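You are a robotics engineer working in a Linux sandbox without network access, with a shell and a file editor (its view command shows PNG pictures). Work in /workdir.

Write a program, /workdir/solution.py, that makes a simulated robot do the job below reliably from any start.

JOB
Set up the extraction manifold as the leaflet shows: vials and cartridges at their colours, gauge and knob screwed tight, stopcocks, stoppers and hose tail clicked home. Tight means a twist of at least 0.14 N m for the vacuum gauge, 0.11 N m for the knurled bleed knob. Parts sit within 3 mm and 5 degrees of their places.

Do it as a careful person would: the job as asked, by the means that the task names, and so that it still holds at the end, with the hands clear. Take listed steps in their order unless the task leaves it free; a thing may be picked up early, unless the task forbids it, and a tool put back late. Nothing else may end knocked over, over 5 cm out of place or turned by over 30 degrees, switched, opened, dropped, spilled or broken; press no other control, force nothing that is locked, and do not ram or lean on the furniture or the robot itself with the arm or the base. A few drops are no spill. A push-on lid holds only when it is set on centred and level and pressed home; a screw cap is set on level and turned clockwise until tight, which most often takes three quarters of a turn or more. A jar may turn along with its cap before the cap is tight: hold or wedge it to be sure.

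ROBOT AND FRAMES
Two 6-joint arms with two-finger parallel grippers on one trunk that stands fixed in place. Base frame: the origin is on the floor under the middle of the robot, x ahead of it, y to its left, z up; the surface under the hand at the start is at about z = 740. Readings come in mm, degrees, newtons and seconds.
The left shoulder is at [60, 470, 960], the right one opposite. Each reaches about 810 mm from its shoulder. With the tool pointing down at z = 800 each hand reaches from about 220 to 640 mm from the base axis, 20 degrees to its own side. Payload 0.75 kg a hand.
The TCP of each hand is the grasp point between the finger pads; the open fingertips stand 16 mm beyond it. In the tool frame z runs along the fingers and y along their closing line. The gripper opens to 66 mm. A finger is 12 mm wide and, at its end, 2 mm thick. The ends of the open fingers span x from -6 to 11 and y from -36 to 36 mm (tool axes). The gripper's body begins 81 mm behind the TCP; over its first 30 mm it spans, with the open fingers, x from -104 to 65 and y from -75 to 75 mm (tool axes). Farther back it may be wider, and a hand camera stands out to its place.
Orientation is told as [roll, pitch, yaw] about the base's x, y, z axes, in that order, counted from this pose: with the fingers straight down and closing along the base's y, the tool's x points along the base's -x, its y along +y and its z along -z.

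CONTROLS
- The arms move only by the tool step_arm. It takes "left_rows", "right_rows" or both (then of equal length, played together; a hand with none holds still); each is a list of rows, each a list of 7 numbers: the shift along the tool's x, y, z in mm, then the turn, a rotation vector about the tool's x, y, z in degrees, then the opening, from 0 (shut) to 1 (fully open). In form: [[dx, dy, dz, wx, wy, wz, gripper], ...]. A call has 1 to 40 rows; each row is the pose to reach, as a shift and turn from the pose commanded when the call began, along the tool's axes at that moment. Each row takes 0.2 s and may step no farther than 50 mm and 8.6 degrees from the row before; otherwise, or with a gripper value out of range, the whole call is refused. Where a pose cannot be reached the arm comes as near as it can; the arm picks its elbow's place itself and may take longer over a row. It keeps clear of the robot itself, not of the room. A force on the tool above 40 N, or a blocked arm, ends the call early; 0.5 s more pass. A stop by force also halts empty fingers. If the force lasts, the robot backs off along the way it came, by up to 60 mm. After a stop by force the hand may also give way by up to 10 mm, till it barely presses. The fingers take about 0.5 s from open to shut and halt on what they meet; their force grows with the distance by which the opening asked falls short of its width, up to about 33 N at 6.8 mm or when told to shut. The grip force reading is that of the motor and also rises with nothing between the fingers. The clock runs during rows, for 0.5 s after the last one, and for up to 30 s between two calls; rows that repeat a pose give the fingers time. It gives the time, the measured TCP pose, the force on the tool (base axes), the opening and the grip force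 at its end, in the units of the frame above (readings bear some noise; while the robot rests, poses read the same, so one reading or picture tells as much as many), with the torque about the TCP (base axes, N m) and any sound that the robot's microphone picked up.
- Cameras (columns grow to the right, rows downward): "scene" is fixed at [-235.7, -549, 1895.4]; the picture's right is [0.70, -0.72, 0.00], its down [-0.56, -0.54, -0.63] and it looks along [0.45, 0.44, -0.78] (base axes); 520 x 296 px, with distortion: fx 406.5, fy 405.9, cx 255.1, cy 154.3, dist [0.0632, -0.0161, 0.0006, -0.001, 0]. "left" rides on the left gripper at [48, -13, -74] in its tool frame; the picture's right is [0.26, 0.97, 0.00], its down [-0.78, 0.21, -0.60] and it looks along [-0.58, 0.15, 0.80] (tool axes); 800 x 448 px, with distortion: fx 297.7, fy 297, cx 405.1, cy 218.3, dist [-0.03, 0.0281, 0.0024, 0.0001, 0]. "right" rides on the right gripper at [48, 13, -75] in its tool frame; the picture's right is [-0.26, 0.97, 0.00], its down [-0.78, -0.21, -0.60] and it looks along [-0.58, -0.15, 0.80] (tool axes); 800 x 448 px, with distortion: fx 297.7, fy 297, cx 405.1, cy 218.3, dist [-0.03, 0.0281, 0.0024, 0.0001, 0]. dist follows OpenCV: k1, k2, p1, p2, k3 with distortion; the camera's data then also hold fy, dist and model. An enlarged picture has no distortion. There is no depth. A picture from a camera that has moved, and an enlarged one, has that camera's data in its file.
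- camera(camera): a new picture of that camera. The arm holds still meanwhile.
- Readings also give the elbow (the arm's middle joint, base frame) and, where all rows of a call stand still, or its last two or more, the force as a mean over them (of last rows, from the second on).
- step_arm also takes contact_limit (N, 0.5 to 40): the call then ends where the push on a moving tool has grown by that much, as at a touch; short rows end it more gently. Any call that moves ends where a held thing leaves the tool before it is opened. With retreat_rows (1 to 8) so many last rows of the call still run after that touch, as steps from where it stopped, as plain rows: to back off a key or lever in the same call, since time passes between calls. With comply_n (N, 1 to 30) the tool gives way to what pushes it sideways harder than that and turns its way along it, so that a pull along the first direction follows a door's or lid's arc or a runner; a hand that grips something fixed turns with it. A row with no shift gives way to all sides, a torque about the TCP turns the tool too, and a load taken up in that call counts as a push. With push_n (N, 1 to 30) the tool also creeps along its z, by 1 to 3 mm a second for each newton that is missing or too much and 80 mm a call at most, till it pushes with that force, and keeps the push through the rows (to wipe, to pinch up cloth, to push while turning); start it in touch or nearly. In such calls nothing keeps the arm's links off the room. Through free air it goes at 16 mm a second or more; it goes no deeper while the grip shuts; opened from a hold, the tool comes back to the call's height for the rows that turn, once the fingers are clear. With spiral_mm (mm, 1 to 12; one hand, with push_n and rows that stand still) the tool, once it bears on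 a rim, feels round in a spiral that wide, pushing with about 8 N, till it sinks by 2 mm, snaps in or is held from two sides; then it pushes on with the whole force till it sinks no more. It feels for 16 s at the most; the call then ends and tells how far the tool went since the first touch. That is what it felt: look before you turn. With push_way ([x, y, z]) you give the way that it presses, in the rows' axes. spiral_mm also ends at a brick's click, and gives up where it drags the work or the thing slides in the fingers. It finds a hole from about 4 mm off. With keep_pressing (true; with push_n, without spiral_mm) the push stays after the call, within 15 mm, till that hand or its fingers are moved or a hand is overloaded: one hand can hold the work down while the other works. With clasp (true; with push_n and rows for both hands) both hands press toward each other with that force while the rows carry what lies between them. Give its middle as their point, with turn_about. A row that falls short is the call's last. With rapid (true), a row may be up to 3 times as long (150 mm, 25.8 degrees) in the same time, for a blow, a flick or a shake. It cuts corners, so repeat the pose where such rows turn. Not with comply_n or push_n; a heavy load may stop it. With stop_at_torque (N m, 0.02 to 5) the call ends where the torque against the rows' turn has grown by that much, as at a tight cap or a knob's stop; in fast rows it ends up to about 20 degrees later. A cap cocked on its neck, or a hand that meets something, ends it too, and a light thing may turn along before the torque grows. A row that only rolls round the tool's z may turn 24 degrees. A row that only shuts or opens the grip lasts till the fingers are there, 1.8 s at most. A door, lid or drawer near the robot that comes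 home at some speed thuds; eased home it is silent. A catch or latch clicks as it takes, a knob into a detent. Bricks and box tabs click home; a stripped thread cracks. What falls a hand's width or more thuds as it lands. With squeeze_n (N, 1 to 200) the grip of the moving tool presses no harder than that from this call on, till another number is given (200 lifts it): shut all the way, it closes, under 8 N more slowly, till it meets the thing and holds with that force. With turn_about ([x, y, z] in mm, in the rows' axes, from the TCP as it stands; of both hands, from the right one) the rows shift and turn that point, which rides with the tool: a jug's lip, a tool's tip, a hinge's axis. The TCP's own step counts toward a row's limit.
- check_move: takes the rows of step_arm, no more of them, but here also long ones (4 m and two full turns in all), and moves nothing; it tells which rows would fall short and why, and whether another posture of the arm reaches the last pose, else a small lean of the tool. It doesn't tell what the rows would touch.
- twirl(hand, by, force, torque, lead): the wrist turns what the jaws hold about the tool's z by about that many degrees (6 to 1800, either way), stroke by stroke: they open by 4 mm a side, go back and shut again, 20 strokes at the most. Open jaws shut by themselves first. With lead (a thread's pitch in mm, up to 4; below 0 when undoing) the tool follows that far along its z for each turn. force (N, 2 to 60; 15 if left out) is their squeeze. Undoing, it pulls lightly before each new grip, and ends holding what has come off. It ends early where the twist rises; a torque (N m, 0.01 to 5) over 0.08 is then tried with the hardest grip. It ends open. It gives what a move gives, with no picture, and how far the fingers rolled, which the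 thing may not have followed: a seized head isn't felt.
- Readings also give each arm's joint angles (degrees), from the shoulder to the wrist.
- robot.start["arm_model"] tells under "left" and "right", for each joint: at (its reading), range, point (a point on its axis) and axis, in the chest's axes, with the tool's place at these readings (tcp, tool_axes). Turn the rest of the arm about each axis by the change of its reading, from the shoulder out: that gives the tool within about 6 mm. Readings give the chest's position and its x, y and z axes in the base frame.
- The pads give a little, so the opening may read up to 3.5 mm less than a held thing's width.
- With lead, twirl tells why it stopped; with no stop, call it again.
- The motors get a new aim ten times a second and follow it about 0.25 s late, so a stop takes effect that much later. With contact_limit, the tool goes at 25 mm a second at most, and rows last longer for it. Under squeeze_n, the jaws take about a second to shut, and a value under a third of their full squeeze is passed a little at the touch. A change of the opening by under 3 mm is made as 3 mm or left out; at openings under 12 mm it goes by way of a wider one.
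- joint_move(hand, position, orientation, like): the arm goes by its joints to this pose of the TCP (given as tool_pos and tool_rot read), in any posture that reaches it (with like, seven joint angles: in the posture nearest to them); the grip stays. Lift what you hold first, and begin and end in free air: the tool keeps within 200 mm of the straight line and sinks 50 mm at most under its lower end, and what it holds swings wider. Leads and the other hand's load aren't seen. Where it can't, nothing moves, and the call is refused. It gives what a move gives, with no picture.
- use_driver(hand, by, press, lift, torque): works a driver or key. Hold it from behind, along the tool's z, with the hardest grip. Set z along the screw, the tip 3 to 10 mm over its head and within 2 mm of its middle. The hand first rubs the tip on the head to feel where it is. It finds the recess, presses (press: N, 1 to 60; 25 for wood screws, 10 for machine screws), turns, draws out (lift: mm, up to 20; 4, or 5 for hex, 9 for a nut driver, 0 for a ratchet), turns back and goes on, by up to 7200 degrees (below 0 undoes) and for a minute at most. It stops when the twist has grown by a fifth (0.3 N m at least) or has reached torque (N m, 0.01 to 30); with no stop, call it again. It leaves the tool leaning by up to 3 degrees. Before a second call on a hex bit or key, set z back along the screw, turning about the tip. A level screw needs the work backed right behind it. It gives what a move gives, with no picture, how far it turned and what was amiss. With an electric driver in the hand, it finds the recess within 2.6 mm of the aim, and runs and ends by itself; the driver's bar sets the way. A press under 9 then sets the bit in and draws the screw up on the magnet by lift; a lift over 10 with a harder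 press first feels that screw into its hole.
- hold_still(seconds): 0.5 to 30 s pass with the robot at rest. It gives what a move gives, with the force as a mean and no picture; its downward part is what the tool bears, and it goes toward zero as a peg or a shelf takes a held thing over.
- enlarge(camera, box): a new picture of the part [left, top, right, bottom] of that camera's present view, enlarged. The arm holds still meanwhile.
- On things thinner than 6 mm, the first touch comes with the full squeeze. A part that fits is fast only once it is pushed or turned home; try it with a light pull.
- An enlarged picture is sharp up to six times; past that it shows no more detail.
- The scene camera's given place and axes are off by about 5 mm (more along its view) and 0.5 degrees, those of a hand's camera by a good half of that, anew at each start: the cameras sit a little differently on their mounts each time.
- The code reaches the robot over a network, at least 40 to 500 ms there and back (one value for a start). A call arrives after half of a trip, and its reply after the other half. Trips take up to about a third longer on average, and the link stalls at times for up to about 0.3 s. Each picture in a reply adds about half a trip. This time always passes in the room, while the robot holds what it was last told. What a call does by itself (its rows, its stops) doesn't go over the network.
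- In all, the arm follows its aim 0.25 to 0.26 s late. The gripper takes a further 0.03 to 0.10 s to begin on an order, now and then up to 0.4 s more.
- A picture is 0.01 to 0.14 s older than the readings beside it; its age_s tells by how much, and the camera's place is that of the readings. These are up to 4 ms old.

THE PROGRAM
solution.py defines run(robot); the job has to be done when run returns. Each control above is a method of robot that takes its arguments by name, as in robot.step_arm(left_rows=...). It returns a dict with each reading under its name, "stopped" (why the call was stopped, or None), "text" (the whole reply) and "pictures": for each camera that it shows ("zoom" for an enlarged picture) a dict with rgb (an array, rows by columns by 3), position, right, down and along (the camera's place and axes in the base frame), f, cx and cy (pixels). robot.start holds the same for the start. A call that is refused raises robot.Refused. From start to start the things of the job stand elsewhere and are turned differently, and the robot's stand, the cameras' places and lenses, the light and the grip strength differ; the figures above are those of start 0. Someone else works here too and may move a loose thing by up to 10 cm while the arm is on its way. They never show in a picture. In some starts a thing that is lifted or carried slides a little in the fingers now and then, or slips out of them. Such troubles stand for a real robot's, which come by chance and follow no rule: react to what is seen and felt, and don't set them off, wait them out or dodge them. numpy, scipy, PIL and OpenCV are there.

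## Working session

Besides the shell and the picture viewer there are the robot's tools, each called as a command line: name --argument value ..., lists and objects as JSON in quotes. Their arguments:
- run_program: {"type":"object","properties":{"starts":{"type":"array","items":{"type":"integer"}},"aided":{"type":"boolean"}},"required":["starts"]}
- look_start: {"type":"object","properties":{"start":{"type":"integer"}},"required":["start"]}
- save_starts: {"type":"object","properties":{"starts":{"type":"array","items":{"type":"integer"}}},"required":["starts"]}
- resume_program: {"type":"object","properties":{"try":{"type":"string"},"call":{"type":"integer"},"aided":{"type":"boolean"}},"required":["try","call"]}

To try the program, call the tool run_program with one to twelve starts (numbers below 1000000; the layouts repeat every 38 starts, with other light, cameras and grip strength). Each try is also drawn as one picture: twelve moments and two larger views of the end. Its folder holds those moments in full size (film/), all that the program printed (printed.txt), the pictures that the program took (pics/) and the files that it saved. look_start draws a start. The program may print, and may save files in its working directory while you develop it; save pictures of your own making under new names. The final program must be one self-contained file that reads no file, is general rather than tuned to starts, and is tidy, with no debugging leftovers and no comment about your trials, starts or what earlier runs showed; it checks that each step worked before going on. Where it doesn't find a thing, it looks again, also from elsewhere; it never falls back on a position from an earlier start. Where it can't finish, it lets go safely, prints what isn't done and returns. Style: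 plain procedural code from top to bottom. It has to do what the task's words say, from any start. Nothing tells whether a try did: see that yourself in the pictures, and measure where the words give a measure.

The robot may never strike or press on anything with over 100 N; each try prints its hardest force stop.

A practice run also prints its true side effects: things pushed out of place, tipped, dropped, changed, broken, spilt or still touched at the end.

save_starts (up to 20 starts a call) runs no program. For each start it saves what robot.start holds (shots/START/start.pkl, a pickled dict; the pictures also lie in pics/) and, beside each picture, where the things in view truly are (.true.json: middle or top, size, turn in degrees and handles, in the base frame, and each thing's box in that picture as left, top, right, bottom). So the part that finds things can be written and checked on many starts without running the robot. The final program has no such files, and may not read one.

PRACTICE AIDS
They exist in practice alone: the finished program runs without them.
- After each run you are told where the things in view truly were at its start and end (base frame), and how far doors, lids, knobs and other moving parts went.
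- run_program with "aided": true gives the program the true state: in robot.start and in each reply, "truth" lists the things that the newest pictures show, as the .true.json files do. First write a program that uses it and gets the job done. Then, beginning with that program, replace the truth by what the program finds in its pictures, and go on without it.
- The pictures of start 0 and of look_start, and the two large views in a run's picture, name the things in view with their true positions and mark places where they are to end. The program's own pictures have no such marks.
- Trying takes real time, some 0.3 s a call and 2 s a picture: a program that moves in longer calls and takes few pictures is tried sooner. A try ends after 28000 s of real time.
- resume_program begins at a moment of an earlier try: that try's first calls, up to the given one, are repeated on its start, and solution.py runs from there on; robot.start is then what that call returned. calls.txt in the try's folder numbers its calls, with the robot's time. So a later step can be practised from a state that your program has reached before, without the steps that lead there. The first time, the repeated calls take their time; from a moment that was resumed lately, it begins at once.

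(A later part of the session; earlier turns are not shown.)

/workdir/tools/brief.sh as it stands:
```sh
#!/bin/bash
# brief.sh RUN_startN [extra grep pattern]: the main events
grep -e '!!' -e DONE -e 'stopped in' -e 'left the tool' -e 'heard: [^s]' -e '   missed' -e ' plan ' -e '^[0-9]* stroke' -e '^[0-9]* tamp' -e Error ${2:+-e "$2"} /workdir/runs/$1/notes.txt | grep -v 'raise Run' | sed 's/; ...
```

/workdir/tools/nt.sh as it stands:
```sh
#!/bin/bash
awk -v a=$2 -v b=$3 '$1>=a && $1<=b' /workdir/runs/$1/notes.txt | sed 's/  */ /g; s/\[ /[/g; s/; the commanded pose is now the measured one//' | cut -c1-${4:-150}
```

run_program --starts '[104,107,112,113,110,76,77,79,81,83,84,88]'

```text
start 104: the program ran to its end; ended at 3034 s after 1413 calls; force stops 0; side effects: none; picture: runs/036_start104/film.png
truly, at the start (base frame, mm): glass manifold chamber middle [405.0, 216.0, 797.0], turned 142.0 degrees; vial carrier middle [273.0, 598.0, 788.0], turned -94.0 degrees; manifold cover middle [578.0, 574.0, 772.0], turned -175.0 degrees; red collection vial middle [401.0, 517.0, 786.0], turned -86.0 degrees; red extraction cartridge middle [467.0, -134.0, 790.0], turned -94.0 degrees; yellow collection vial middle [514.0, 707.0, 786.0], turned 122.0 degrees; yellow extraction cartridge middle [626.0, -145.0, 782.0], turned -83.0 degrees; green collection vial middle [421.0, 455.0, 786.0], turned 165.0 degrees; green extraction cartridge middle [510.0, -119.0, 782.0], turned 85.0 degrees; blue collection vial middle [412.0, 616.0, 786.0], turned 107.0 degrees; blue extraction cartridge middle [560.0, -188.0, 752.0], turned 79.0 degrees; stopcock middle [407.0, -85.0, 769.0], turned -94.0 degrees; stopcock middle [404.0, -129.0, 769.0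], turned -94.0 degrees; stopcock middle [400.0, -173.0, 769.0], turned -94.0 degrees; stopcock middle [397.0, -217.0, 769.0], turned -94.0 degrees; port stopper middle [536.0, -12.0, 746.0], turned 174.0 degrees
truly, at the end (base frame, mm): glass manifold chamber middle [402.0, 217.0, 797.0], turned 142.0 degrees; vial carrier middle [443.0, 183.0, 796.0], turned 142.0 degrees; manifold cover middle [444.0, 184.0, 863.0], turned 142.0 degrees; red extraction cartridge middle [510.0, 132.0, 942.0], turned -1.0 degrees; yellow extraction cartridge middle [476.0, 160.0, 942.0], turned -117.0 degrees; green extraction cartridge middle [413.0, 209.0, 942.0], turned -82.0 degrees; blue extraction cartridge middle [378.0, 236.0, 942.0], turned 49.0 degrees; stopcock middle [381.0, 239.0, 890.0], turned 140.0 degrees; stopcock middle [415.0, 212.0, 890.0], turned 143.0 degrees; stopcock middle [478.0, 163.0, 890.0], turned 142.0 degrees; port stopper middle [373.0, 194.0, 884.0], turned 111.0 degrees; port stopper middle [470.0, 118.0, 884.0], turned 19.0 degrees; knurled bleed knob middle [337.0, 309.0, 792.0], turned -106.0 degrees; hose tail middle [301.0, 337.0, 799.0], turned 47.0 degrees
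cpu 174 calls 1413 MB 296

start 107: the program ran to its end; ended at 1177 s after 453 calls; force stops 0; side effects: none; picture: runs/036_start107/film.png
truly, at the start (base frame, mm): glass manifold chamber middle [360.0, 144.0, 797.0], turned -89.0 degrees; vial carrier middle [257.0, 510.0, 788.0], turned -88.0 degrees; manifold cover middle [588.0, 558.0, 772.0], turned -155.0 degrees; red collection vial middle [468.0, 398.0, 786.0], turned -52.0 degrees; red extraction cartridge middle [539.0, -174.0, 782.0], turned -75.0 degrees; yellow collection vial middle [345.0, 567.0, 786.0], turned -160.0 degrees; yellow extraction cartridge middle [674.0, -131.0, 782.0], turned 118.0 degrees; green collection vial middle [524.0, 338.0, 786.0], turned -154.0 degrees; green extraction cartridge middle [493.0, -17.0, 782.0], turned -24.0 degrees; blue collection vial middle [410.0, 415.0, 786.0], turned -59.0 degrees; blue extraction cartridge middle [450.0, -199.0, 790.0], turned -85.0 degrees; stopcock middle [379.0, -117.0, 769.0], turned -85.0 degrees; stopcock middle [382.0, -161.0, 769.0], turned -85.0 degrees; stopcock middle [386.0, -205.0, 769.0], turned -85.0 degrees; stopcock middle [545.0, -244.0, 745.0], turned -179.0 degrees; port stopper middle [323.0, -122.0, 763.0], turned -85.0 degrees
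truly, at the end (base frame, mm): glass manifold chamber middle [360.0, 144.0, 797.0], turned -89.0 degrees; vial carrier middle [257.0, 510.0, 788.0], turned -88.0 degrees; manifold cover middle [588.0, 558.0, 772.0], turned -155.0 degrees; red collection vial middle [468.0, 398.0, 786.0], turned -52.0 degrees; red extraction cartridge middle [539.0, -174.0, 782.0], turned -75.0 degrees; yellow collection vial middle [345.0, 567.0, 786.0], turned -160.0 degrees; yellow extraction cartridge middle [674.0, -131.0, 782.0], turned 118.0 degrees; green collection vial middle [524.0, 338.0, 786.0], turned -154.0 degrees; green extraction cartridge middle [493.0, -17.0, 782.0], turned -24.0 degrees; blue collection vial middle [410.0, 415.0, 786.0], turned -59.0 degrees; blue extraction cartridge middle [450.0, -199.0, 790.0], turned -85.0 degrees; stopcock middle [379.0, -117.0, 769.0], turned -85.0 degrees; stopcock middle [382.0, -161.0, 769.0], turned -85.0 degrees; stopcock middle [386.0, -205.0, 769.0], turned -85.0 degrees; stopcock middle [545.0, -244.0, 745.0], turned -179.0 degrees; port stopper middle [323.0, -122.0, 763.0], turned -85.0 degrees
STOP there is no grip for the hose tail ['hose tail', 'knob', 'gauge', 'carrier', 'red vial', 'yellow vial', 'green vial', 'blue vial', 'cover', 'stopper', 'stopper', 'stopcock', 'stopcock', 'stopcock', 'stopcock', 'red cartridge', 'yellow cartridge', 'green cartridge', 'blue cartridge']
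cpu 305 calls 453 MB 389

start 112: the program ran to its end; ended at 2827 s after 1539 calls; force stops 0; side effects: none; picture: runs/036_start112/film.png
truly, at the start (base frame, mm): glass manifold chamber middle [400.0, 185.0, 797.0], turned -25.0 degrees; vial carrier middle [264.0, 446.0, 788.0], turned -89.0 degrees; manifold cover middle [500.0, 587.0, 772.0], turned 86.0 degrees; red collection vial middle [387.0, 549.0, 786.0], turned -112.0 degrees; red extraction cartridge middle [569.0, -52.0, 782.0], turned -7.0 degrees; yellow collection vial middle [338.0, 664.0, 786.0], turned 136.0 degrees; yellow extraction cartridge middle [581.0, -195.0, 782.0], turned -107.0 degrees; green collection vial middle [385.0, 357.0, 786.0], turned 5.0 degrees; green extraction cartridge middle [548.0, -17.0, 752.0], turned 100.0 degrees; blue collection vial middle [284.0, 591.0, 786.0], turned -11.0 degrees; blue extraction cartridge middle [616.0, -115.0, 782.0], turned -163.0 degrees; stopcock middle [368.0, 7.0, 745.0], turned 100.0 degrees; stopcock middle [391.0, -83.0, 769.0], turned -90.0 degrees; stopcock middle [391.0, -127.0, 769.0], turned -90.0 degrees; stopcock middle [426.0, -247.0, 745.0], turned 80.0 degrees; port stopper middle [286.0, 33.0, 746.0], turned -146.0 degrees
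truly, at the end (base frame, mm): glass manifold chamber middle [382.0, 189.0, 797.0], turned -28.0 degrees; vial carrier middle [335.0, 212.0, 796.0], turned -28.0 degrees; manifold cover middle [335.0, 213.0, 863.0], turned -27.0 degrees; red extraction cartridge middle [260.0, 251.0, 942.0], turned -6.0 degrees; yellow extraction cartridge middle [299.0, 231.0, 942.0], turned -111.0 degrees; green extraction cartridge middle [370.0, 195.0, 942.0], turned 55.0 degrees; blue collection vial middle [409.0, 174.0, 798.0], turned -93.0 degrees; blue extraction cartridge middle [409.0, 174.0, 942.0], turned 71.0 degrees; stopcock middle [297.0, 228.0, 890.0], turned -27.0 degrees; stopcock middle [368.0, 191.0, 890.0], turned -27.0 degrees; stopcock middle [407.0, 171.0, 890.0], turned -28.0 degrees; stopcock middle [258.0, 248.0, 890.0], turned -28.0 degrees; port stopper middle [296.0, 273.0, 884.0], turned 58.0 degrees; port stopper middle [406.0, 216.0, 884.0], turned 166.0 degrees; vacuum gauge middle [507.0, 155.0, 799.0], turned -64.0 degrees; knurled bleed knob middle [463.0, 110.0, 792.0], turned 83.0 degrees
cpu 198 calls 1539 MB 282

start 113: the program ran to its end; ended at 3037 s after 1536 calls; force stops 0; side effects: none; picture: runs/036_start113/film.png
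truly, at the start (base frame, mm): glass manifold chamber middle [450.0, 209.0, 797.0], turned 152.0 degrees; vial carrier middle [280.0, 484.0, 788.0], turned -81.0 degrees; manifold cover middle [586.0, 593.0, 772.0], turned -136.0 degrees; red collection vial middle [458.0, 388.0, 786.0], turned -63.0 degrees; red extraction cartridge middle [471.0, -62.0, 782.0], turned 46.0 degrees; yellow collection vial middle [341.0, 640.0, 786.0], turned -106.0 degrees; yellow extraction cartridge middle [512.0, -310.0, 782.0], turned -56.0 degrees; green collection vial middle [376.0, 423.0, 786.0], turned 153.0 degrees; green extraction cartridge middle [547.0, -23.0, 782.0], turned -116.0 degrees; blue collection vial middle [399.0, 586.0, 786.0], turned 16.0 degrees; blue extraction cartridge middle [632.0, -210.0, 782.0], turned 38.0 degrees; stopcock middle [429.0, -138.0, 769.0], turned -96.0 degrees; stopcock middle [425.0, -182.0, 769.0], turned -96.0 degrees; stopcock middle [420.0, -226.0, 769.0], turned -96.0 degrees; stopcock middle [416.0, -270.0, 769.0], turned -96.0 degrees; port stopper middle [332.0, -64.0, 746.0], turned -174.0 degrees
truly, at the end (base frame, mm): glass manifold chamber middle [447.0, 211.0, 797.0], turned 152.0 degrees; vial carrier middle [493.0, 187.0, 796.0], turned 152.0 degrees; manifold cover middle [495.0, 187.0, 863.0], turned 152.0 degrees; red extraction cartridge middle [570.0, 148.0, 942.0], turned 38.0 degrees; yellow extraction cartridge middle [531.0, 168.0, 942.0], turned -25.0 degrees; green extraction cartridge middle [460.0, 205.0, 942.0], turned -139.0 degrees; blue extraction cartridge middle [421.0, 226.0, 942.0], turned -104.0 degrees; stopcock middle [461.0, 209.0, 890.0], turned 152.0 degrees; stopcock middle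 [532.0, 172.0, 890.0], turned 150.0 degrees; stopcock middle [571.0, 151.0, 890.0], turned 151.0 degrees; stopcock middle [423.0, 229.0, 890.0], turned 151.0 degrees; port stopper middle [423.0, 184.0, 884.0], turned -141.0 degrees; port stopper middle [533.0, 126.0, 884.0], turned -1.0 degrees; vacuum gauge middle [322.0, 245.0, 799.0], turned 32.0 degrees
cpu 190 calls 1536 MB 297

start 110: the program ran to its end; ended at 3092 s after 1472 calls; force stops 0; side effects: none; picture: runs/036_start110/film.png
truly, at the start (base frame, mm): glass manifold chamber middle [377.0, 64.0, 797.0], turned -89.0 degrees; vial carrier middle [285.0, 398.0, 788.0], turned -96.0 degrees; manifold cover middle [560.0, 244.0, 772.0], turned -102.0 degrees; red collection vial middle [390.0, 391.0, 786.0], turned -5.0 degrees; red extraction cartridge middle [677.0, -205.0, 782.0], turned -159.0 degrees; yellow collection vial middle [467.0, 491.0, 786.0], turned 101.0 degrees; yellow extraction cartridge middle [614.0, -327.0, 782.0], turned -77.0 degrees; green collection vial middle [268.0, 139.0, 786.0], turned -101.0 degrees; green extraction cartridge middle [595.0, -139.0, 782.0], turned 168.0 degrees; blue collection vial middle [481.0, 418.0, 786.0], turned -52.0 degrees; blue extraction cartridge middle [622.0, -249.0, 782.0], turned -179.0 degrees; stopcock middle [506.0, -69.0, 745.0], turned -170.0 degrees; stopcock middle [441.0, -233.0, 769.0], turned -90.0 degrees; stopcock middle [441.0, -277.0, 769.0], turned -90.0 degrees; stopcock middle [418.0, -424.0, 745.0], turned 141.0 degrees; port stopper middle [414.0, -142.0, 746.0], turned 43.0 degrees
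truly, at the end (base frame, mm): glass manifold chamber middle [375.0, 63.0, 797.0], turned -89.0 degrees; vial carrier middle [376.0, 116.0, 796.0], turned -90.0 degrees; manifold cover middle [374.0, 117.0, 863.0], turned -90.0 degrees; red extraction cartridge middle [677.0, -205.0, 782.0], turned -159.0 degrees; yellow extraction cartridge middle [614.0, -327.0, 782.0], turned -77.0 degrees; green extraction cartridge middle [595.0, -139.0, 782.0], turned 168.0 degrees; blue extraction cartridge middle [622.0, -249.0, 782.0], turned -179.0 degrees; stopcock middle [261.0, 62.0, 745.0], turned -80.0 degrees; stopcock middle [371.0, 77.0, 890.0], turned -91.0 degrees; stopcock middle [370.0, 157.0, 890.0], turned -91.0 degrees; vacuum gauge middle [404.0, -63.0, 799.0], turned -92.0 degrees; knurled bleed knob middle [344.0, -46.0, 792.0], turned 19.0 degrees
STOP the stopcock could not be brought to its place ['stopcock', 'red cartridge', 'yellow cartridge', 'green cartridge', 'blue cartridge']
cpu 293 calls 1472 MB 291

start 76: the program ran to its end; ended at 2100 s after 1029 calls; force stops 0; side effects: none; picture: runs/036_start76/film.png
truly, at the start (base frame, mm): glass manifold chamber middle [436.0, 187.0, 797.0], turned 65.0 degrees; vial carrier middle [283.0, 522.0, 788.0], turned -91.0 degrees; manifold cover middle [618.0, 541.0, 772.0], turned -147.0 degrees; red collection vial middle [382.0, 501.0, 786.0], turned 145.0 degrees; red extraction cartridge middle [442.0, -133.0, 790.0], turned -95.0 degrees; yellow collection vial middle [410.0, 657.0, 786.0], turned 171.0 degrees; yellow extraction cartridge middle [667.0, -170.0, 782.0], turned 42.0 degrees; green collection vial middle [391.0, 412.0, 786.0], turned -88.0 degrees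; green extraction cartridge middle [544.0, -97.0, 782.0], turned -31.0 degrees; blue collection vial middle [448.0, 540.0, 786.0], turned -27.0 degrees; blue extraction cartridge middle [535.0, -164.0, 782.0], turned -137.0 degrees; stopcock middle [382.0, -84.0, 769.0], turned -95.0 degrees; stopcock middle [378.0, -127.0, 769.0], turned -95.0 degrees; stopcock middle [375.0, -171.0, 769.0], turned -95.0 degrees; stopcock middle [556.0, -351.0, 745.0], turned -31.0 degrees; port stopper middle [326.0, -79.0, 763.0], turned -95.0 degrees
truly, at the end (base frame, mm): glass manifold chamber middle [432.0, 188.0, 797.0], turned 66.0 degrees; vial carrier middle [410.0, 139.0, 796.0], turned 67.0 degrees; manifold cover middle [410.0, 137.0, 863.0], turned 66.0 degrees; red extraction cartridge middle [375.0, 60.0, 942.0], turned -60.0 degrees; yellow extraction cartridge middle [393.0, 100.0, 942.0], turned 56.0 degrees; green extraction cartridge middle [427.0, 174.0, 942.0], turned 101.0 degrees; blue extraction cartridge middle [445.0, 214.0, 942.0], turned 178.0 degrees; stopcock middle [430.0, 172.0, 890.0], turned 65.0 degrees; stopcock middle [448.0, 212.0, 890.0], turned 64.0 degrees; port stopper middle [352.0, 95.0, 884.0], turned -87.0 degrees; port stopper middle [402.0, 208.0, 884.0], turned -44.0 degrees; vacuum gauge middle [458.0, 314.0, 799.0], turned 42.0 degrees; knurled bleed knob middle [505.0, 273.0, 792.0], turned -86.0 degrees; hose tail middle [524.0, 315.0, 799.0], turned 137.0 degrees
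cpu 143 calls 1029 MB 295

start 77: the program ran to its end; ended at 3233 s after 1501 calls; force stops 0; side effects: none; picture: runs/036_start77/film.png
truly, at the start (base frame, mm): glass manifold chamber middle [346.0, 165.0, 797.0], turned -83.0 degrees; vial carrier middle [287.0, 511.0, 788.0], turned -86.0 degrees; manifold cover middle [609.0, 613.0, 772.0], turned 117.0 degrees; red collection vial middle [443.0, 475.0, 786.0], turned -54.0 degrees; red extraction cartridge middle [498.0, -140.0, 790.0], turned -89.0 degrees; yellow collection vial middle [385.0, 661.0, 786.0], turned -34.0 degrees; yellow extraction cartridge middle [635.0, -130.0, 782.0], turned -35.0 degrees; green collection vial middle [559.0, 246.0, 786.0], turned 150.0 degrees; green extraction cartridge middle [577.0, 87.0, 782.0], turned -126.0 degrees; blue collection vial middle [449.0, 592.0, 786.0], turned 26.0 degrees; blue extraction cartridge middle [577.0, -58.0, 782.0], turned 130.0 degrees; stopcock middle [392.0, -38.0, 745.0], turned 75.0 degrees; stopcock middle [434.0, -141.0, 769.0], turned -89.0 degrees; stopcock middle [435.0, -185.0, 769.0], turned -89.0 degrees; stopcock middle [525.0, -320.0, 745.0], turned 90.0 degrees; port stopper middle [377.0, -98.0, 763.0], turned -89.0 degrees
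truly, at the end (base frame, mm): glass manifold chamber middle [344.0, 167.0, 797.0], turned -84.0 degrees; vial carrier middle [337.0, 222.0, 796.0], turned -84.0 degrees; manifold cover middle [338.0, 221.0, 863.0], turned -84.0 degrees; red extraction cartridge middle [329.0, 304.0, 942.0], turned -147.0 degrees; yellow extraction cartridge middle [334.0, 261.0, 942.0], turned -110.0 degrees; green extraction cartridge middle [342.0, 181.0, 942.0], turned -166.0 degrees; blue extraction cartridge middle [347.0, 138.0, 942.0], turned -159.0 degrees; stopcock middle [330.0, 260.0, 890.0], turned -85.0 degrees; stopcock middle [343.0, 137.0, 890.0], turned -83.0 degrees; stopcock middle [338.0, 181.0, 890.0], turned -84.0 degrees; stopcock middle [325.0, 304.0, 890.0], turned -85.0 degrees; port stopper middle [380.0, 163.0, 884.0], turned 146.0 degrees; port stopper middle [367.0, 286.0, 884.0], turned -172.0 degrees
cpu 251 calls 1501 MB 309

start 79: the program ran to its end; ended at 3094 s after 1439 calls; force stops 3, the hardest at 40 N; side effects: none; picture: runs/036_start79/film.png
truly, at the start (base frame, mm): glass manifold chamber middle [492.0, 68.0, 797.0], turned -90.0 degrees; vial carrier middle [264.0, 417.0, 788.0], turned -91.0 degrees; manifold cover middle [642.0, 477.0, 772.0], turned -173.0 degrees; red collection vial middle [402.0, 388.0, 786.0], turned -64.0 degrees; red extraction cartridge middle [693.0, -208.0, 782.0], turned 168.0 degrees; yellow collection vial middle [499.0, 579.0, 786.0], turned -174.0 degrees; yellow extraction cartridge middle [505.0, -321.0, 790.0], turned -90.0 degrees; green collection vial middle [314.0, 215.0, 786.0], turned -116.0 degrees; green extraction cartridge middle [369.0, -40.0,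 782.0], turned 47.0 degrees; blue collection vial middle [369.0, 464.0, 786.0], turned -93.0 degrees; blue extraction cartridge middle [610.0, -245.0, 782.0], turned -176.0 degrees; stopcock middle [406.0, -123.0, 745.0], turned 179.0 degrees; stopcock middle [441.0, -233.0, 769.0], turned -90.0 degrees; stopcock middle [441.0, -277.0, 769.0], turned -90.0 degrees; stopcock middle [428.0, -414.0, 745.0], turned -10.0 degrees; port stopper middle [385.0, -189.0, 763.0], turned -90.0 degrees
truly, at the end (base frame, mm): glass manifold chamber middle [493.0, 106.0, 797.0], turned -97.0 degrees; vial carrier middle [498.0, 162.0, 796.0], turned -97.0 degrees; manifold cover middle [498.0, 160.0, 863.0], turned -97.0 degrees; red collection vial middle [508.0, 245.0, 798.0], turned -47.0 degrees; red extraction cartridge middle [508.0, 243.0, 942.0], turned -12.0 degrees; yellow collection vial middle [504.0, 201.0, 798.0], turned 162.0 degrees; yellow extraction cartridge middle [503.0, 199.0, 942.0], turned -89.0 degrees; green collection vial middle [493.0, 122.0, 798.0], turned 45.0 degrees; green extraction cartridge middle [493.0, 120.0, 942.0], turned -33.0 degrees; blue collection vial middle [487.0, 78.0, 798.0], turned 90.0 degrees; blue extraction cartridge middle [488.0, 76.0, 942.0], turned -93.0 degrees; stopcock middle [504.0, 244.0, 890.0], turned -97.0 degrees; stopcock middle [484.0, 77.0, 890.0], turned -97.0 degrees; stopcock middle [489.0, 120.0, 890.0], turned -96.0 degrees; stopcock middle [499.0, 200.0, 890.0], turned -100.0 degrees; vacuum gauge middle [506.0, -22.0, 799.0], turned 5.0 degrees
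cpu 232 calls 1439 MB 305

start 81: the program ran to its end; ended at 2134 s after 1079 calls; force stops 0; side effects: none; picture: runs/036_start81/film.png
truly, at the start (base frame, mm): glass manifold chamber middle [464.0, 98.0, 797.0], turned -119.0 degrees; vial carrier middle [285.0, 434.0, 788.0], turned -97.0 degrees; manifold cover middle [648.0, 490.0, 772.0], turned -170.0 degrees; red collection vial middle [297.0, 267.0, 786.0], turned -102.0 degrees; red extraction cartridge middle [607.0, -168.0, 782.0], turned 174.0 degrees; yellow collection vial middle [454.0, 536.0, 786.0], turned 55.0 degrees; yellow extraction cartridge middle [505.0, -321.0, 790.0], turned -90.0 degrees; green collection vial middle [448.0, 378.0, 786.0], turned 116.0 degrees; green extraction cartridge middle [563.0, -118.0, 782.0], turned 134.0 degrees; blue collection vial middle [386.0, 370.0, 786.0], turned 151.0 degrees; blue extraction cartridge middle [546.0, -282.0, 782.0], turned 82.0 degrees; stopcock middle [499.0, -114.0, 745.0], turned 67.0 degrees; stopcock middle [441.0, -233.0, 769.0], turned -90.0 degrees; stopcock middle [441.0, -277.0, 769.0], turned -90.0 degrees; stopcock middle [456.0, -395.0, 745.0], turned -83.0 degrees; port stopper middle [300.0, -78.0, 746.0], turned -25.0 degrees
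truly, at the end (base frame, mm): glass manifold chamber middle [459.0, 91.0, 797.0], turned -118.0 degrees; vial carrier middle [483.0, 140.0, 796.0], turned -118.0 degrees; manifold cover middle [484.0, 138.0, 863.0], turned -119.0 degrees; red extraction cartridge middle [524.0, 212.0, 942.0], turned -7.0 degrees; yellow extraction cartridge middle [503.0, 174.0, 942.0], turned -124.0 degrees; green extraction cartridge middle [465.0, 103.0, 942.0], turned -148.0 degrees; blue collection vial middle [443.0, 66.0, 798.0], turned 24.0 degrees; blue extraction cartridge middle [444.0, 65.0, 942.0], turned -156.0 degrees; stopcock middle [499.0, 175.0, 890.0], turned -118.0 degrees; stopcock middle [440.0, 67.0, 890.0], turned -119.0 degrees; stopcock middle [461.0, 105.0, 890.0], turned -119.0 degrees; stopcock middle [521.0, 214.0, 890.0], turned -119.0 degrees; port stopper middle [545.0, 176.0, 884.0], turned 71.0 degrees; port stopper middle [486.0, 67.0, 884.0], turned 58.0 degrees; vacuum gauge middle [424.0, -34.0, 799.0], turned -51.0 degrees; knurled bleed knob middle [379.0, 11.0, 792.0], turned 151.0 degrees
cpu 148 calls 1079 MB 282

start 83: the program ran to its end; ended at 2700 s after 1157 calls; force stops 0; side effects: none; picture: runs/036_start83/film.png
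truly, at the start (base frame, mm): glass manifold chamber middle [466.0, 190.0, 797.0], turned 81.0 degrees; vial carrier middle [277.0, 497.0, 788.0], turned -94.0 degrees; manifold cover middle [598.0, 540.0, 772.0], turned -175.0 degrees; red collection vial middle [331.0, 306.0, 786.0], turned 161.0 degrees; red extraction cartridge middle [596.0, -146.0, 782.0], turned -31.0 degrees; yellow collection vial middle [383.0, 694.0, 786.0], turned -167.0 degrees; yellow extraction cartridge middle [505.0, -221.0, 790.0], turned -90.0 degrees; green collection vial middle [480.0, 438.0, 786.0], turned 24.0 degrees; green extraction cartridge middle [536.0, 2.0, 752.0], turned -6.0 degrees; blue collection vial middle [391.0, 642.0, 786.0], turned -112.0 degrees; blue extraction cartridge middle [573.0, -215.0, 782.0], turned 83.0 degrees; stopcock middle [419.0, -48.0, 745.0], turned 92.0 degrees; stopcock middle [441.0, -133.0, 769.0], turned -90.0 degrees; stopcock middle [441.0, -177.0, 769.0], turned -90.0 degrees; stopcock middle [559.0, -289.0, 745.0], turned 14.0 degrees; port stopper middle [387.0, -27.0, 746.0], turned 10.0 degrees
truly, at the end (base frame, mm): glass manifold chamber middle [458.0, 194.0, 797.0], turned 84.0 degrees; vial carrier middle [451.0, 141.0, 796.0], turned 84.0 degrees; manifold cover middle [452.0, 140.0, 863.0], turned 84.0 degrees; red collection vial middle [443.0, 57.0, 798.0], turned 91.0 degrees; red extraction cartridge middle [443.0, 56.0, 942.0], turned 28.0 degrees; yellow collection vial middle [447.0, 101.0, 798.0], turned 173.0 degrees; yellow extraction cartridge middle [542.0, 60.0, 752.0], turned -178.0 degrees; green extraction cartridge middle [513.0, -2.0, 752.0], turned 2.0 degrees; blue collection vial middle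 [459.0, 225.0, 798.0], turned -109.0 degrees; blue extraction cartridge middle [573.0, -215.0, 782.0], turned 83.0 degrees; stopcock middle [464.0, 223.0, 890.0], turned 85.0 degrees; stopcock middle [447.0, 56.0, 890.0], turned 86.0 degrees; stopcock middle [452.0, 100.0, 890.0], turned 84.0 degrees; stopcock middle [460.0, 180.0, 890.0], turned 86.0 degrees; port stopper middle [422.0, 205.0, 884.0], turned -106.0 degrees; port stopper middle [410.0, 82.0, 884.0], turned 26.0 degrees
STOP there is no grip for the yellow cartridge ['yellow cartridge', 'green cartridge', 'blue cartridge']
cpu 231 calls 1157 MB 289

start 84: the program ran to its end; ended at 3018 s after 1438 calls; force stops 0; side effects: none; picture: runs/036_start84/film.png
truly, at the start (base frame, mm): glass manifold chamber middle [415.0, 192.0, 797.0], turned -54.0 degrees; vial carrier middle [282.0, 512.0, 788.0], turned -99.0 degrees; manifold cover middle [554.0, 517.0, 772.0], turned -67.0 degrees; red collection vial middle [376.0, 505.0, 786.0], turned -95.0 degrees; red extraction cartridge middle [619.0, -148.0, 782.0], turned -47.0 degrees; yellow collection vial middle [525.0, 706.0, 786.0], turned 165.0 degrees; yellow extraction cartridge middle [427.0, -326.0, 752.0], turned 173.0 degrees; green collection vial middle [391.0, 402.0, 786.0], turned -106.0 degrees; green extraction cartridge middle [565.0, -12.0, 782.0], turned 82.0 degrees; blue collection vial middle [409.0, 592.0, 786.0], turned -9.0 degrees; blue extraction cartridge middle [434.0, -193.0, 790.0], turned -92.0 degrees; stopcock middle [417.0, -30.0, 745.0], turned -130.0 degrees; stopcock middle [372.0, -147.0, 769.0], turned -92.0 degrees; stopcock middle [370.0, -191.0, 769.0], turned -92.0 degrees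; stopcock middle [369.0, -235.0, 769.0], turned -92.0 degrees; port stopper middle [329.0, -42.0, 746.0], turned -151.0 degrees
truly, at the end (base frame, mm): glass manifold chamber middle [366.0, 216.0, 797.0], turned -58.0 degrees; vial carrier middle [340.0, 262.0, 796.0], turned -59.0 degrees; manifold cover middle [339.0, 262.0, 863.0], turned -58.0 degrees; red extraction cartridge middle [295.0, 333.0, 942.0], turned 150.0 degrees; yellow extraction cartridge middle [318.0, 296.0, 942.0], turned 138.0 degrees; green extraction cartridge middle [360.0, 228.0, 942.0], turned 39.0 degrees; blue collection vial middle [384.0, 189.0, 798.0], turned -114.0 degrees; blue extraction cartridge middle [383.0, 190.0, 942.0], turned -64.0 degrees; stopcock middle [315.0, 294.0, 890.0], turned -59.0 degrees; stopcock middle [292.0, 332.0, 890.0], turned -58.0 degrees; stopcock middle [357.0, 226.0, 890.0], turned -58.0 degrees; stopcock middle [380.0, 188.0, 890.0], turned -60.0 degrees; port stopper middle [337.0, 334.0, 884.0], turned 99.0 degrees; port stopper middle [402.0, 228.0, 884.0], turned 165.0 degrees; vacuum gauge middle [456.0, 124.0, 799.0], turned -76.0 degrees; knurled bleed knob middle [395.0, 108.0, 792.0], turned 133.0 degrees
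cpu 161 calls 1438 MB 288

start 88: the program ran to its end; ended at 2256 s after 1184 calls; force stops 1, the hardest at 40 N; side effects: none; picture: runs/036_start88/film.png
truly, at the start (base frame, mm): glass manifold chamber middle [406.0, 148.0, 797.0], turned -41.0 degrees; vial carrier middle [303.0, 444.0, 788.0], turned -75.0 degrees; manifold cover middle [554.0, 535.0, 772.0], turned -116.0 degrees; red collection vial middle [417.0, 468.0, 786.0], turned -99.0 degrees; red extraction cartridge middle [666.0, -161.0, 782.0], turned -32.0 degrees; yellow collection vial middle [363.0, 625.0, 786.0], turned -150.0 degrees; yellow extraction cartridge middle [654.0, -250.0, 782.0], turned 165.0 degrees; green collection vial middle [467.0, 370.0, 786.0], turned -164.0 degrees; green extraction cartridge middle [557.0, -61.0, 782.0], turned -83.0 degrees; blue collection vial middle [413.0, 529.0, 786.0], turned -155.0 degrees; blue extraction cartridge middle [480.0, -148.0, 790.0], turned -83.0 degrees; stopcock middle [406.0, -69.0, 769.0], turned -83.0 degrees; stopcock middle [411.0, -112.0, 769.0], turned -83.0 degrees; stopcock middle [417.0, -156.0, 769.0], turned -83.0 degrees; stopcock middle [492.0, -305.0, 745.0], turned -57.0 degrees; port stopper middle [351.0, -75.0, 763.0], turned -83.0 degrees
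truly, at the end (base frame, mm): glass manifold chamber middle [347.0, 189.0, 797.0], turned -37.0 degrees; vial carrier middle [304.0, 220.0, 796.0], turned -37.0 degrees; manifold cover middle [305.0, 220.0, 863.0], turned -37.0 degrees; red collection vial middle [237.0, 270.0, 798.0], turned -113.0 degrees; red extraction cartridge middle [238.0, 271.0, 942.0], turned 135.0 degrees; yellow extraction cartridge middle [273.0, 245.0, 942.0], turned 166.0 degrees; green extraction cartridge middle [337.0, 196.0, 942.0], turned -52.0 degrees; blue extraction cartridge middle [371.0, 169.0, 942.0], turned 13.0 degrees; stopcock middle [369.0, 166.0, 890.0], turned -36.0 degrees; stopcock middle [334.0, 193.0, 890.0], turned -36.0 degrees; stopcock middle [270.0, 242.0, 890.0], turned -38.0 degrees; stopcock middle [235.0, 268.0, 890.0], turned -37.0 degrees; port stopper middle [376.0, 212.0, 884.0], turned 165.0 degrees; port stopper middle [277.0, 287.0, 884.0], turned -179.0 degrees; hose tail middle [450.0, 70.0, 799.0], turned -74.0 degrees
cpu 151 calls 1184 MB 295
```

```bash
cd /workdir; for s in 107 110 83; do echo "== $s"; W=120 tools/brief.sh 036_start$s | cut -c1-2500; done
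```

```text
== 107
 559 !! there is no grip for the red cartridge; 581 !! there is no grip for the yellow cartridge; 607 !! there is no grip for the green cartridge; 633 !! there is no grip for the blue cartridge; 845 !! there is no grip for the hose tail;************ 1156 !! STOP there is no grip for the hose tail;
== 110
 292 plan hose tail right tilt -100 h3.50 total 17.87 ('leaning', ([268., -97., 750.])); 347 plan hose tail right tilt 60 h7.25 total 9.99 ; 403 tamp right 0 0.38; -> 428
 428 plan gauge right tilt 0 h23.40 total 2.14 ; 467 stroke gauge right 4.60 285 0 0; -> 602
 602 plan knob right tilt 10 h20 total 3.33 ; missed 4.63; 654 stroke knob right 9.04 90 20 0; -> 986
 986 plan carrier left tilt 0 h71 total 1.63 ; -> 1055
 1055 plan blue vial left tilt 0 h83 total 2.61 ; -> 1105
 1105 plan green vial left tilt 0 h83 total 2.81 ; -> 1166
 1166 plan yellow vial left tilt 0 h83 total 2.53 ; -> 1218
 1218 plan red vial left tilt 0 h83 total 2.50 ; -> 1267
 1267 plan cover left tilt 0 h50.75 total 1.66 ; -> 1332
 1332 plan stopper right tilt 20 h21.50 total 3.66 ; -> 1374
 1384 plan stopper right tilt -80 h11 total 20.48 ('lying', ([251., -81., 746.])); 1421 !! the stopper has not stayed where it was put; 1431 plan stopper right tilt 90 h18 total 17.47 ('lying', ([ 249., -169., 746.])); 1478 plan stopper left tilt -60 h14.50 total 9.31 ; -> 1538
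 1551 plan stopcock right tilt 20 h29.80 total 3.09 ; -> 1602
 1610 plan stopcock right tilt 20 h34.50 total 4.36 ; -> 1656
 1676 plan stopcock right tilt 60 h29.80 total 14.31 (None, ([375., 161., 870.])); 1732 plan stopcock left tilt 0 h25.10 total 2.51 ; -> 1776
 1776 plan stopcock right tilt -110 h34.50 total 46.79 ('lying', ([285., -81., 747.])); 1824 plan stopcock right tilt 100 h34.50 total 44.95 ('lying', ([263., -5., 747.])); 1868 !! the stopcock has not stayed where it was put; 1880 plan stopcock right tilt 100 h34.50 total 45.94 ('lying', ([268., -29., 747.])); 1934 plan stopcock right tilt 100 h34.50 total 45.23 ('lying', ([266., -32., 747.])); 1981 plan stopcock right tilt 100 h34.50 total 45.55 ('lying', ([273., -59., 747.])); 2027 plan stopcock right tilt -90 h34.50 total 46.26 ('lying', ([270., -91., 747.])); 2053 !! the stopcock sits badly in the fingers; 2079 plan stopcock right tilt 100 h34.50 total 44.72 ('lying', ([249., -65., 747.])); 2134 plan stopcock left tilt 100 h34.50 total 43.19 ('lying', ([264., 139., 747.])); 2199 plan stopcock left tilt 100 h34.50 total 46.11 ('lying', ([273., 26., 747.])); 2246 plan stopcock left tilt 90 h34.50 total 45.49 ('lying', ([268., 69., 747.])); 2291 plan stopcock left tilt 90 h34.50 total 45.82 ('lying', ([272., 61., 747.])); 2337 plan stopcock left tilt 90 h34.50 total 46.42 ('lying', ([269., 9., 747.])); 2385 plan stopcock right tilt 100 h34.50 total 46.37 ('lying', ([249., -43., 747.])); 2421 >> 1130 the held thing left the tool; 2421 !! the right hand was stopped: the held thing left the tool; 2437 plan stopcock left tilt 100 h34.50 total 44.40 ('lying', ([262., 113., 747.])); 2494 plan stopcock left tilt 100 h34.50 total 45.41 ('lying', ([271., 20., 747.])); 2546 plan stopcock left tilt 100 h34.50 total 43.57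 ('lying', ([266., 161., 747.])); 2599 plan stopcock left tilt 100 h34.50 total 43.92 ('lying', ([266., 123., 747.])); 2642 plan stopcock left tilt 90 h34.50 total 45.49 ('lying', ([273., 110., 747.])); 2680 plan stopcock left tilt 90 h34.50 total 46 ('lying', ([269., 39., 747.])); 2723 plan stopcock left tilt 90 h34.50 total 45.16 ('lying', ([272., 101., 747.])); 2772 plan stopcock left tilt 90 h34.50 total 44.73 ('lying', ([283., 144., 747.])); 2814 plan stopcock left tilt 90 h34.50 total 45.94 ('lying', ([268., 117., 747.])); 2855 plan stopcock left tilt 90 h34.50 total 46.28 ('lying', ([279., 52., 747.])); 2896 plan stopcock left tilt 90 h34.50 total 45.11 ('lying', ([265., 144., 747.])); 2945 plan stopcock left tilt 90 h34.50 total 45.19 ('lying', ([274., 96., 747.])); 2989 plan stopcock left tilt 90 h34.50 total 46.17 ('lying', ([264., 41., 747.])); 3038 plan stopcock left tilt 90 h34.50 total 45.51 ('lying', ([279., 71., 747.])); 3077 !! STOP
== 83
 415 plan hose tail left tilt -40 h7.25 total 8.87 ; 478 tamp left 0 0.38; -> 501
 501 plan knob left tilt 30 h20 total 4.05 ; missed 3.90; 559 stroke knob left 8.54 105 -20 0; -> 869
 869 plan gauge right tilt 0 h23.40 total 5.26 ('upright', ([292., -2., 740.])); 911 plan gauge left tilt 0 h23.40 total 2.26 ; 969 stroke gauge left 4.54 285 0 0; -> 1119
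 1119 plan carrier left tilt 0 h71 total 1.70 ; -> 1193
 1193 plan red vial left tilt 10 h83 total 2.73 ; -> 1246
 1246 plan yellow vial left tilt 0 h83 total 2.77 ; -> 1305
 1305 plan green vial left tilt 0 h83 total 2.54 ; -> 1358
 1358 plan blue vial left tilt 0 h83 total 2.54 ; -> 1406
 1406 plan cover left tilt 0 h50.75 total 1.66 ; -> 1476
 1476 plan stopper right tilt 30 h21.50 total 3.69 ; -> 1531
 1539 plan stopper left tilt 60 h18 total 7.84 ; -> 1606
 1623 plan stopcock right tilt 0 h29.80 total 7.73 ('plugged', ([387., -86., 750.])); 1690 plan stopcock left tilt -30 h29.80 total 4.14 ; -> 1748
 1767 plan stopcock right tilt 10 h29.80 total 7.62 ('plugged', ([387., -88., 750.])); missed 8.28; 1829 plan stopcock left tilt 30 h34.50 total 4.11 ; -> 1888
 1909 plan stopcock right tilt 50 h29.80 total 13.48 ('plugged', ([ 388., -130., 750.])); missed 8.30; 1979 plan stopcock left tilt 40 h34.50 total 4.30 ; 2041 tamp left 0 0.44; -> 2073
 2088 plan stopcock right tilt 180 h0 total 26.56 ('lying', ([330., 66., 747.])); 2158 plan stopcock left tilt 70 h29.80 total 8.13 ; 2228 plan stopcock left tilt 10 h29.80 total 2.82 ; -> 2275
 2275 plan red cartridge right tilt 40 h41.67 total 3.55 ; -> 2328
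 2328 plan yellow cartridge right tilt 50 h50 total 5.04 ; missed 24.47 9.77; 2423 !! the yellow cartridge does not sit in its place; 2491 !! there is no grip for the yellow cartridge;*********** 2684 !! STOP there is no grip for the yellow cartridge;
```

```bash
cd /workdir; cat tools/top.py | head -30; python tools/top.py 036_start107 036_start110 036_start83; tools/nt.sh 036_start107 500 880 170 | head -70
```

```text
import sys; sys.path.insert(0,'/workdir/tools')
from lib import *
def top():
    im=np.full((400,720,3),255,np.uint8)
    P=lambda X:np.int32(np.c_[(900-X[:,1])*.5,(920-X[:,0])*.5])
    for h in HANDS:
        for r in(600,700): cv2.circle(im,tuple(P(SHOULDER[h][None])[0].tolist()),r//2,(200,200,200),1)
    for c in cv2.findContours(S.table_top,0,2)[0]: cv2.polylines(im,[P(c[:,0]*4.+BENCH[0])],True,(255,200,0),1)
    for t in S.things:
        for p in t.shape:
            if p.solid: cv2.polylines(im,[cv2.convexHull(P(apply(t.T,p.points)))],True,{'chamber':(200,0,0),'tray':(0,120,0),'leaflet':(150,150,150)}.get(t.kind,(0,0,200)),1)
    return im
if __name__=='__main__':
    ims=[]
    for n in sys.argv[1:]: restore(n,[]); ims.append(top())
    sheet(ims,2,720,400,labels=sys.argv[1:])
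530 inspect hose tail [269. -111. 766.] [('upright', 0.44), ('leaning', 0.32), ('lying', 0.29)]
537 inspect hose tail [399. -222. 765.] [('leaning', 0.4), ('lying', 0.35), ('leaning', 0.35)]
546 inspect hose tail [424. -217. 766.] [('lying', 0.29), ('leaning', 0.28), ('leaning', 0.28)]
546 awkward red cartridge [544.08 -164.21 783.09]
559 inspect red cartridge [544. -164. 783.] [('upright', 0.97), ('upright', 0.95), ('inverted', 0.13)]
559 seen red cartridge upright 0.97 [545. -164. 783.] 0
559 awkward red cartridge [544.59 -163.59 782.74]
559 no grip red cartridge inf inf
559 no grip red cartridge inf inf
559 no grip red cartridge inf inf
559 slide 0.00 0.00 0 None
559 no grip red cartridge inf inf
559 no grip red cartridge inf inf
559 no grip red cartridge inf inf
559 !! there is no grip for the red cartridge
571 inspect red cartridge [545. -164. 783.] [('upright', 0.97), ('upright', 0.96), ('inverted', 0.16)]
571 seen red cartridge upright 0.97 [544. -164. 783.] 0
571 awkward yellow cartridge [678.66 -119.2 783.02]
581 inspect yellow cartridge [679. -119. 783.] [('upright', 0.97), ('upright', 0.38), ('inverted', 0.22)]
581 seen yellow cartridge upright 0.97 [679. -120. 783.] 0
581 awkward yellow cartridge [678.71 -119.62 782.87]
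581 no grip yellow cartridge inf inf
581 no grip yellow cartridge inf inf
581 no grip yellow cartridge inf inf
581 slide 0.00 0.00 0 None
581 no grip yellow cartridge inf inf
581 no grip yellow cartridge inf inf
581 no grip yellow cartridge inf inf
581 !! there is no grip for the yellow cartridge
597 inspect yellow cartridge [679. -120. 783.] [('upright', 0.96), ('upright', 0.93), ('upright', 0.93)]
597 seen yellow cartridge upright 0.96 [679. -119. 784.] 0
597 awkward green cartridge [494.89 -9.13 782.77]
607 inspect green cartridge [495. -9. 783.] [('upright', 0.96), ('upright', 0.94), ('upright', 0.44)]
607 seen green cartridge upright 0.96 [495. -8. 784.] 0
607 awkward green cartridge [494.88 -8.45 783.57]
607 no grip green cartridge inf inf
607 no grip green cartridge inf inf
607 no grip green cartridge inf inf
607 slide 39.48 0.00 1500 None
607 no grip green cartridge inf inf
607 no grip green cartridge inf inf
607 no grip green cartridge inf inf
607 !! there is no grip for the green cartridge
623 inspect green cartridge [495. -8. 784.] [('upright', 0.95), ('upright', 0.35), ('lying', 0.13)]
623 seen green cartridge upright 0.95 [495. -7. 783.] 0
623 awkward blue cartridge [454.9 -192.35 791.4 ]
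633 inspect blue cartridge [455. -192. 791.] [('plugged', 0.96), ('plugged', 0.94), ('upright', 0.43)]
633 seen blue cartridge plugged 0.96 [456. -191. 791.] 0
633 awkward blue cartridge [456. -191.38 790.62]
633 no grip blue cartridge inf inf
633 no grip blue cartridge inf inf
633 no grip blue cartridge inf inf
633 slide 0.00 0.00 0 None
633 no grip blue cartridge inf inf
633 no grip blue cartridge inf inf
633 no grip blue cartridge inf inf
633 !! there is no grip for the blue cartridge
638 slide 0.03 0.00 0 None
642 plate tray 0.95 [160] [0.6 0.44 -0.23 0. 0.1 0.06] sd [0.11 0.12 0.29 0.07]
652 inspect blue cartridge [457. -192. 790.] [('plugged', 0.95), ('plugged', 0.94), ('inverted', 0.31)]
652 seen blue cartridge plugged 0.95 [456. -192. 791.] 0
722 inspect hose tail [306. 257. 748.] [('lying', 0.19), ('lying', 0.19), ('leaning', 0.18)]
738 inspect hose tail [250. -227. 766.] [('lying', 0.29), ('leaning', 0.28), ('upright', 0.23)]
815 inspect hose tail [254. -93. 748.] [('leaning', 0.4), ('upright', 0.3), ('lying', 0.27)]
831 inspect hose tail [571. -556. 748.] [('lying', 0.23), ('leaning', 0.23), ('leaning', 0.23)]
845 inspect hose tail [277. -111. 765.] [('upright', 0.76), ('leaning', 0.42), ('leaning', 0.37)]
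845 seen hose tail upright 0.76 [269. -122. 777.] 1
845 off hose tail [115.51 -67.9 -21.34 -0.15 -0.63 91.6 ]
845 no grip hose tail inf inf
845 no grip hose tail inf inf
```

View /workdir/v/m.png

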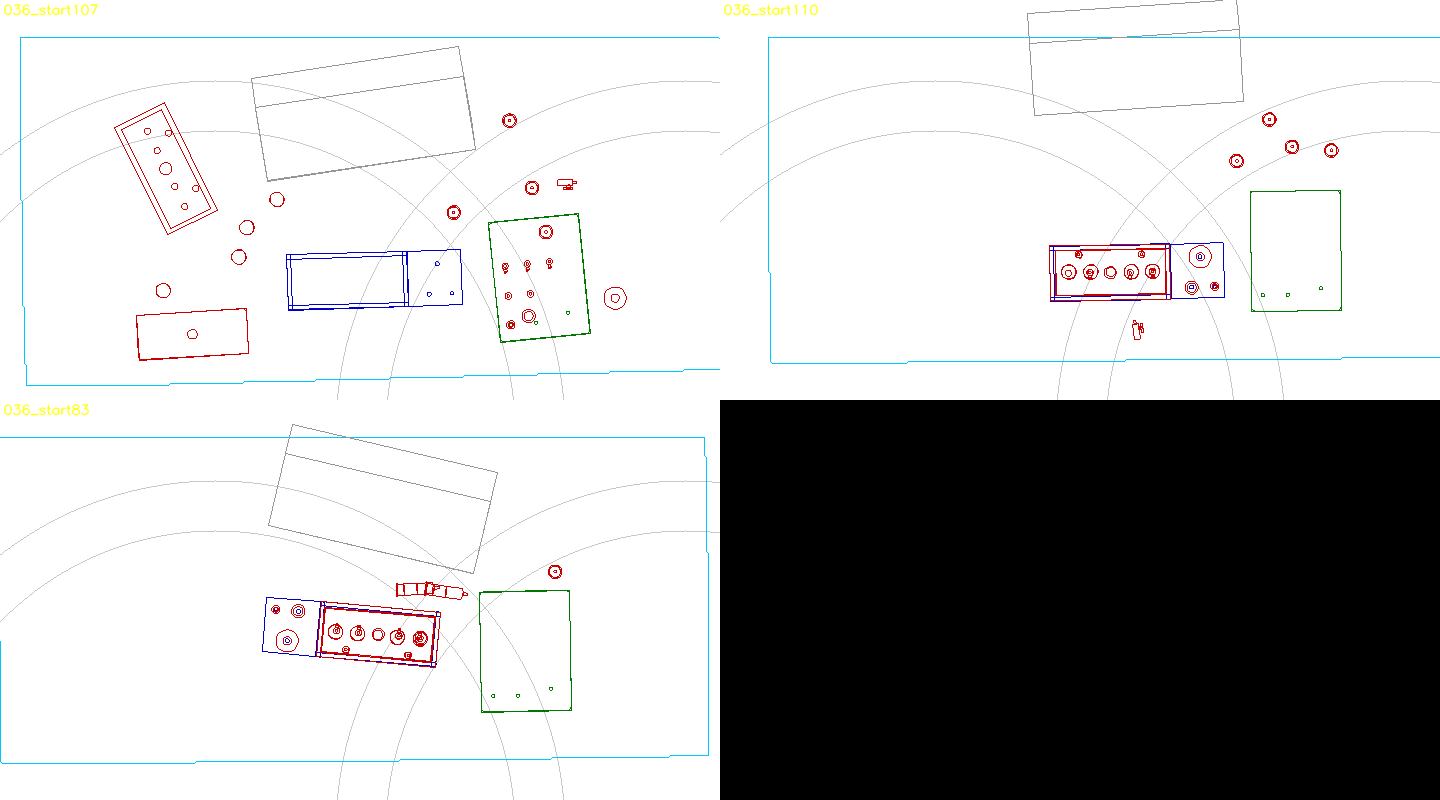

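```bash
cd /workdir; grep -n "hose tail" runs/036_start107/notes.txt | cut -c1-170 | head -24; python tools/show.py o 036_start107 t520-531; grep -n "RESTS\b" src/20_shapes.py | head; sed -n '/^def rest/,/^SET_DOWN/p' src/20_shapes.py | head -70
```

```text
48:264   inspect hose tail [170. 852. 748.] [('lying', 0.23), ('lying', 0.18), ('leaning', 0.12)]
49:272   inspect hose tail [463. 856. 748.] [('leaning', 0.27), ('leaning', 0.27), ('lying', 0.26)]
50:290   inspect hose tail [ 290. -249.  765.] [('lying', 0.18), ('leaning', 0.18), ('lying', 0.14)]
51:357   inspect hose tail [ 500. -560.  748.] []
52:366   inspect hose tail [ 300. -237.  777.] [('lying', 0.17), ('leaning', 0.14), ('leaning', 0.13)]
53:437   inspect hose tail [304. 302. 747.] [('lying', 0.32), ('leaning', 0.3), ('upright', 0.28)]
54:452   inspect hose tail [ 285. -232.  766.] [('leaning', 0.18), ('lying', 0.17), ('leaning', 0.17)]
55:460   inspect hose tail [ 542. -562.  747.] [('lying', 0.28), ('lying', 0.27), ('lying', 0.26)]
56:530   inspect hose tail [ 269. -111.  766.] [('upright', 0.44), ('leaning', 0.32), ('lying', 0.29)]
57:537   inspect hose tail [ 399. -222.  765.] [('leaning', 0.4), ('lying', 0.35), ('leaning', 0.35)]
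58:546   inspect hose tail [ 424. -217.  766.] [('lying', 0.29), ('leaning', 0.28), ('leaning', 0.28)]
117:722   inspect hose tail [306. 257. 748.] [('lying', 0.19), ('lying', 0.19), ('leaning', 0.18)]
118:738   inspect hose tail [ 250. -227.  766.] [('lying', 0.29), ('leaning', 0.28), ('upright', 0.23)]
119:815   inspect hose tail [254. -93. 748.] [('leaning', 0.4), ('upright', 0.3), ('lying', 0.27)]
120:831   inspect hose tail [ 571. -556.  748.] [('lying', 0.23), ('leaning', 0.23), ('leaning', 0.23)]
121:845   inspect hose tail [ 277. -111.  765.] [('upright', 0.76), ('leaning', 0.42), ('leaning', 0.37)]
122:845 seen hose tail upright 0.76 [ 269. -122.  777.] 1
123:845   off hose tail [115.51 -67.9  -21.34  -0.15  -0.63  91.6 ]
124:845 no grip hose tail inf inf
125:845 no grip hose tail inf inf
126:845 no grip hose tail inf inf
127:845 !! there is no grip for the hose tail
129:874   inspect hose tail [ 268. -121.  777.] [('upright', 0.82), ('lying', 0.43), ('leaning', 0.4)]
130:874 seen hose tail upright 0.82 [ 269. -122.  777.] 0
157:RESTS = {kind: [rest(kind, *stance) for stance in STANCES[family(kind)]] for kind in SHAPES if family(kind) in STANCES}
158:PART_COUNTS = {kind: {"stopcock": 4, "stopper": 2}.get(kind, 1) for kind in RESTS}
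def rest(kind, name, tilt, roll=0., sunk=0.):
    """A way for a part to rest: its pose over the spot below its middle, with its top leaning toward x."""
    R = about(1, tilt * DEG) @ about(2, roll * DEG)
    X = np.vstack([p.points for p in SHAPES[kind]]) @ R.T
    middle = R @ [0, 0, HEIGHT[kind] / 2]
    return Record(name=name, T=pose(R, [-middle[0], -middle[1], -X[:, 2].min() - sunk]), sunk=sunk,
                  round=tilt in (0, 180) and kind != "stopcock")


def family(kind):
    return kind.split()[-1] if kind.split()[0] in COLOUR_PLACES else kind


PLATES = ("chamber", "tray", "cover", "carrier")
HEIGHT = {kind: max(p.high for p in shape) for kind, shape in SHAPES.items()}
STANCES = {
    "vial": [("upright", 0), ("lying", 90)],
    "cartridge": [("upright", 0), ("plugged", 0, 0, 10), ("lying", 88.3), ("inverted", 180)],
    "stopcock": [("plugged", 0, 0, 8), ("lying", 90, 19), ("lying", 90, 161)],
    "stopper": [("plugged", 0, 0, 8), ("lying", 90), ("inverted", 180)],
    "gauge": [("upright", 0), ("inverted", 180), ("leaning", 50), ("lying", 90)],
    "knob": [("upright", 0), ("inverted", 180), ("lying", 90), ("leaning", 67)],
    "hose tail": [("upright", 0), ("lying", 90), ("leaning", 97)],
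}
RESTS = {kind: [rest(kind, *stance) for stance in STANCES[family(kind)]] for kind in SHAPES if family(kind) in STANCES}
PART_COUNTS = {kind: {"stopcock": 4, "stopper": 2}.get(kind, 1) for kind in RESTS}
```

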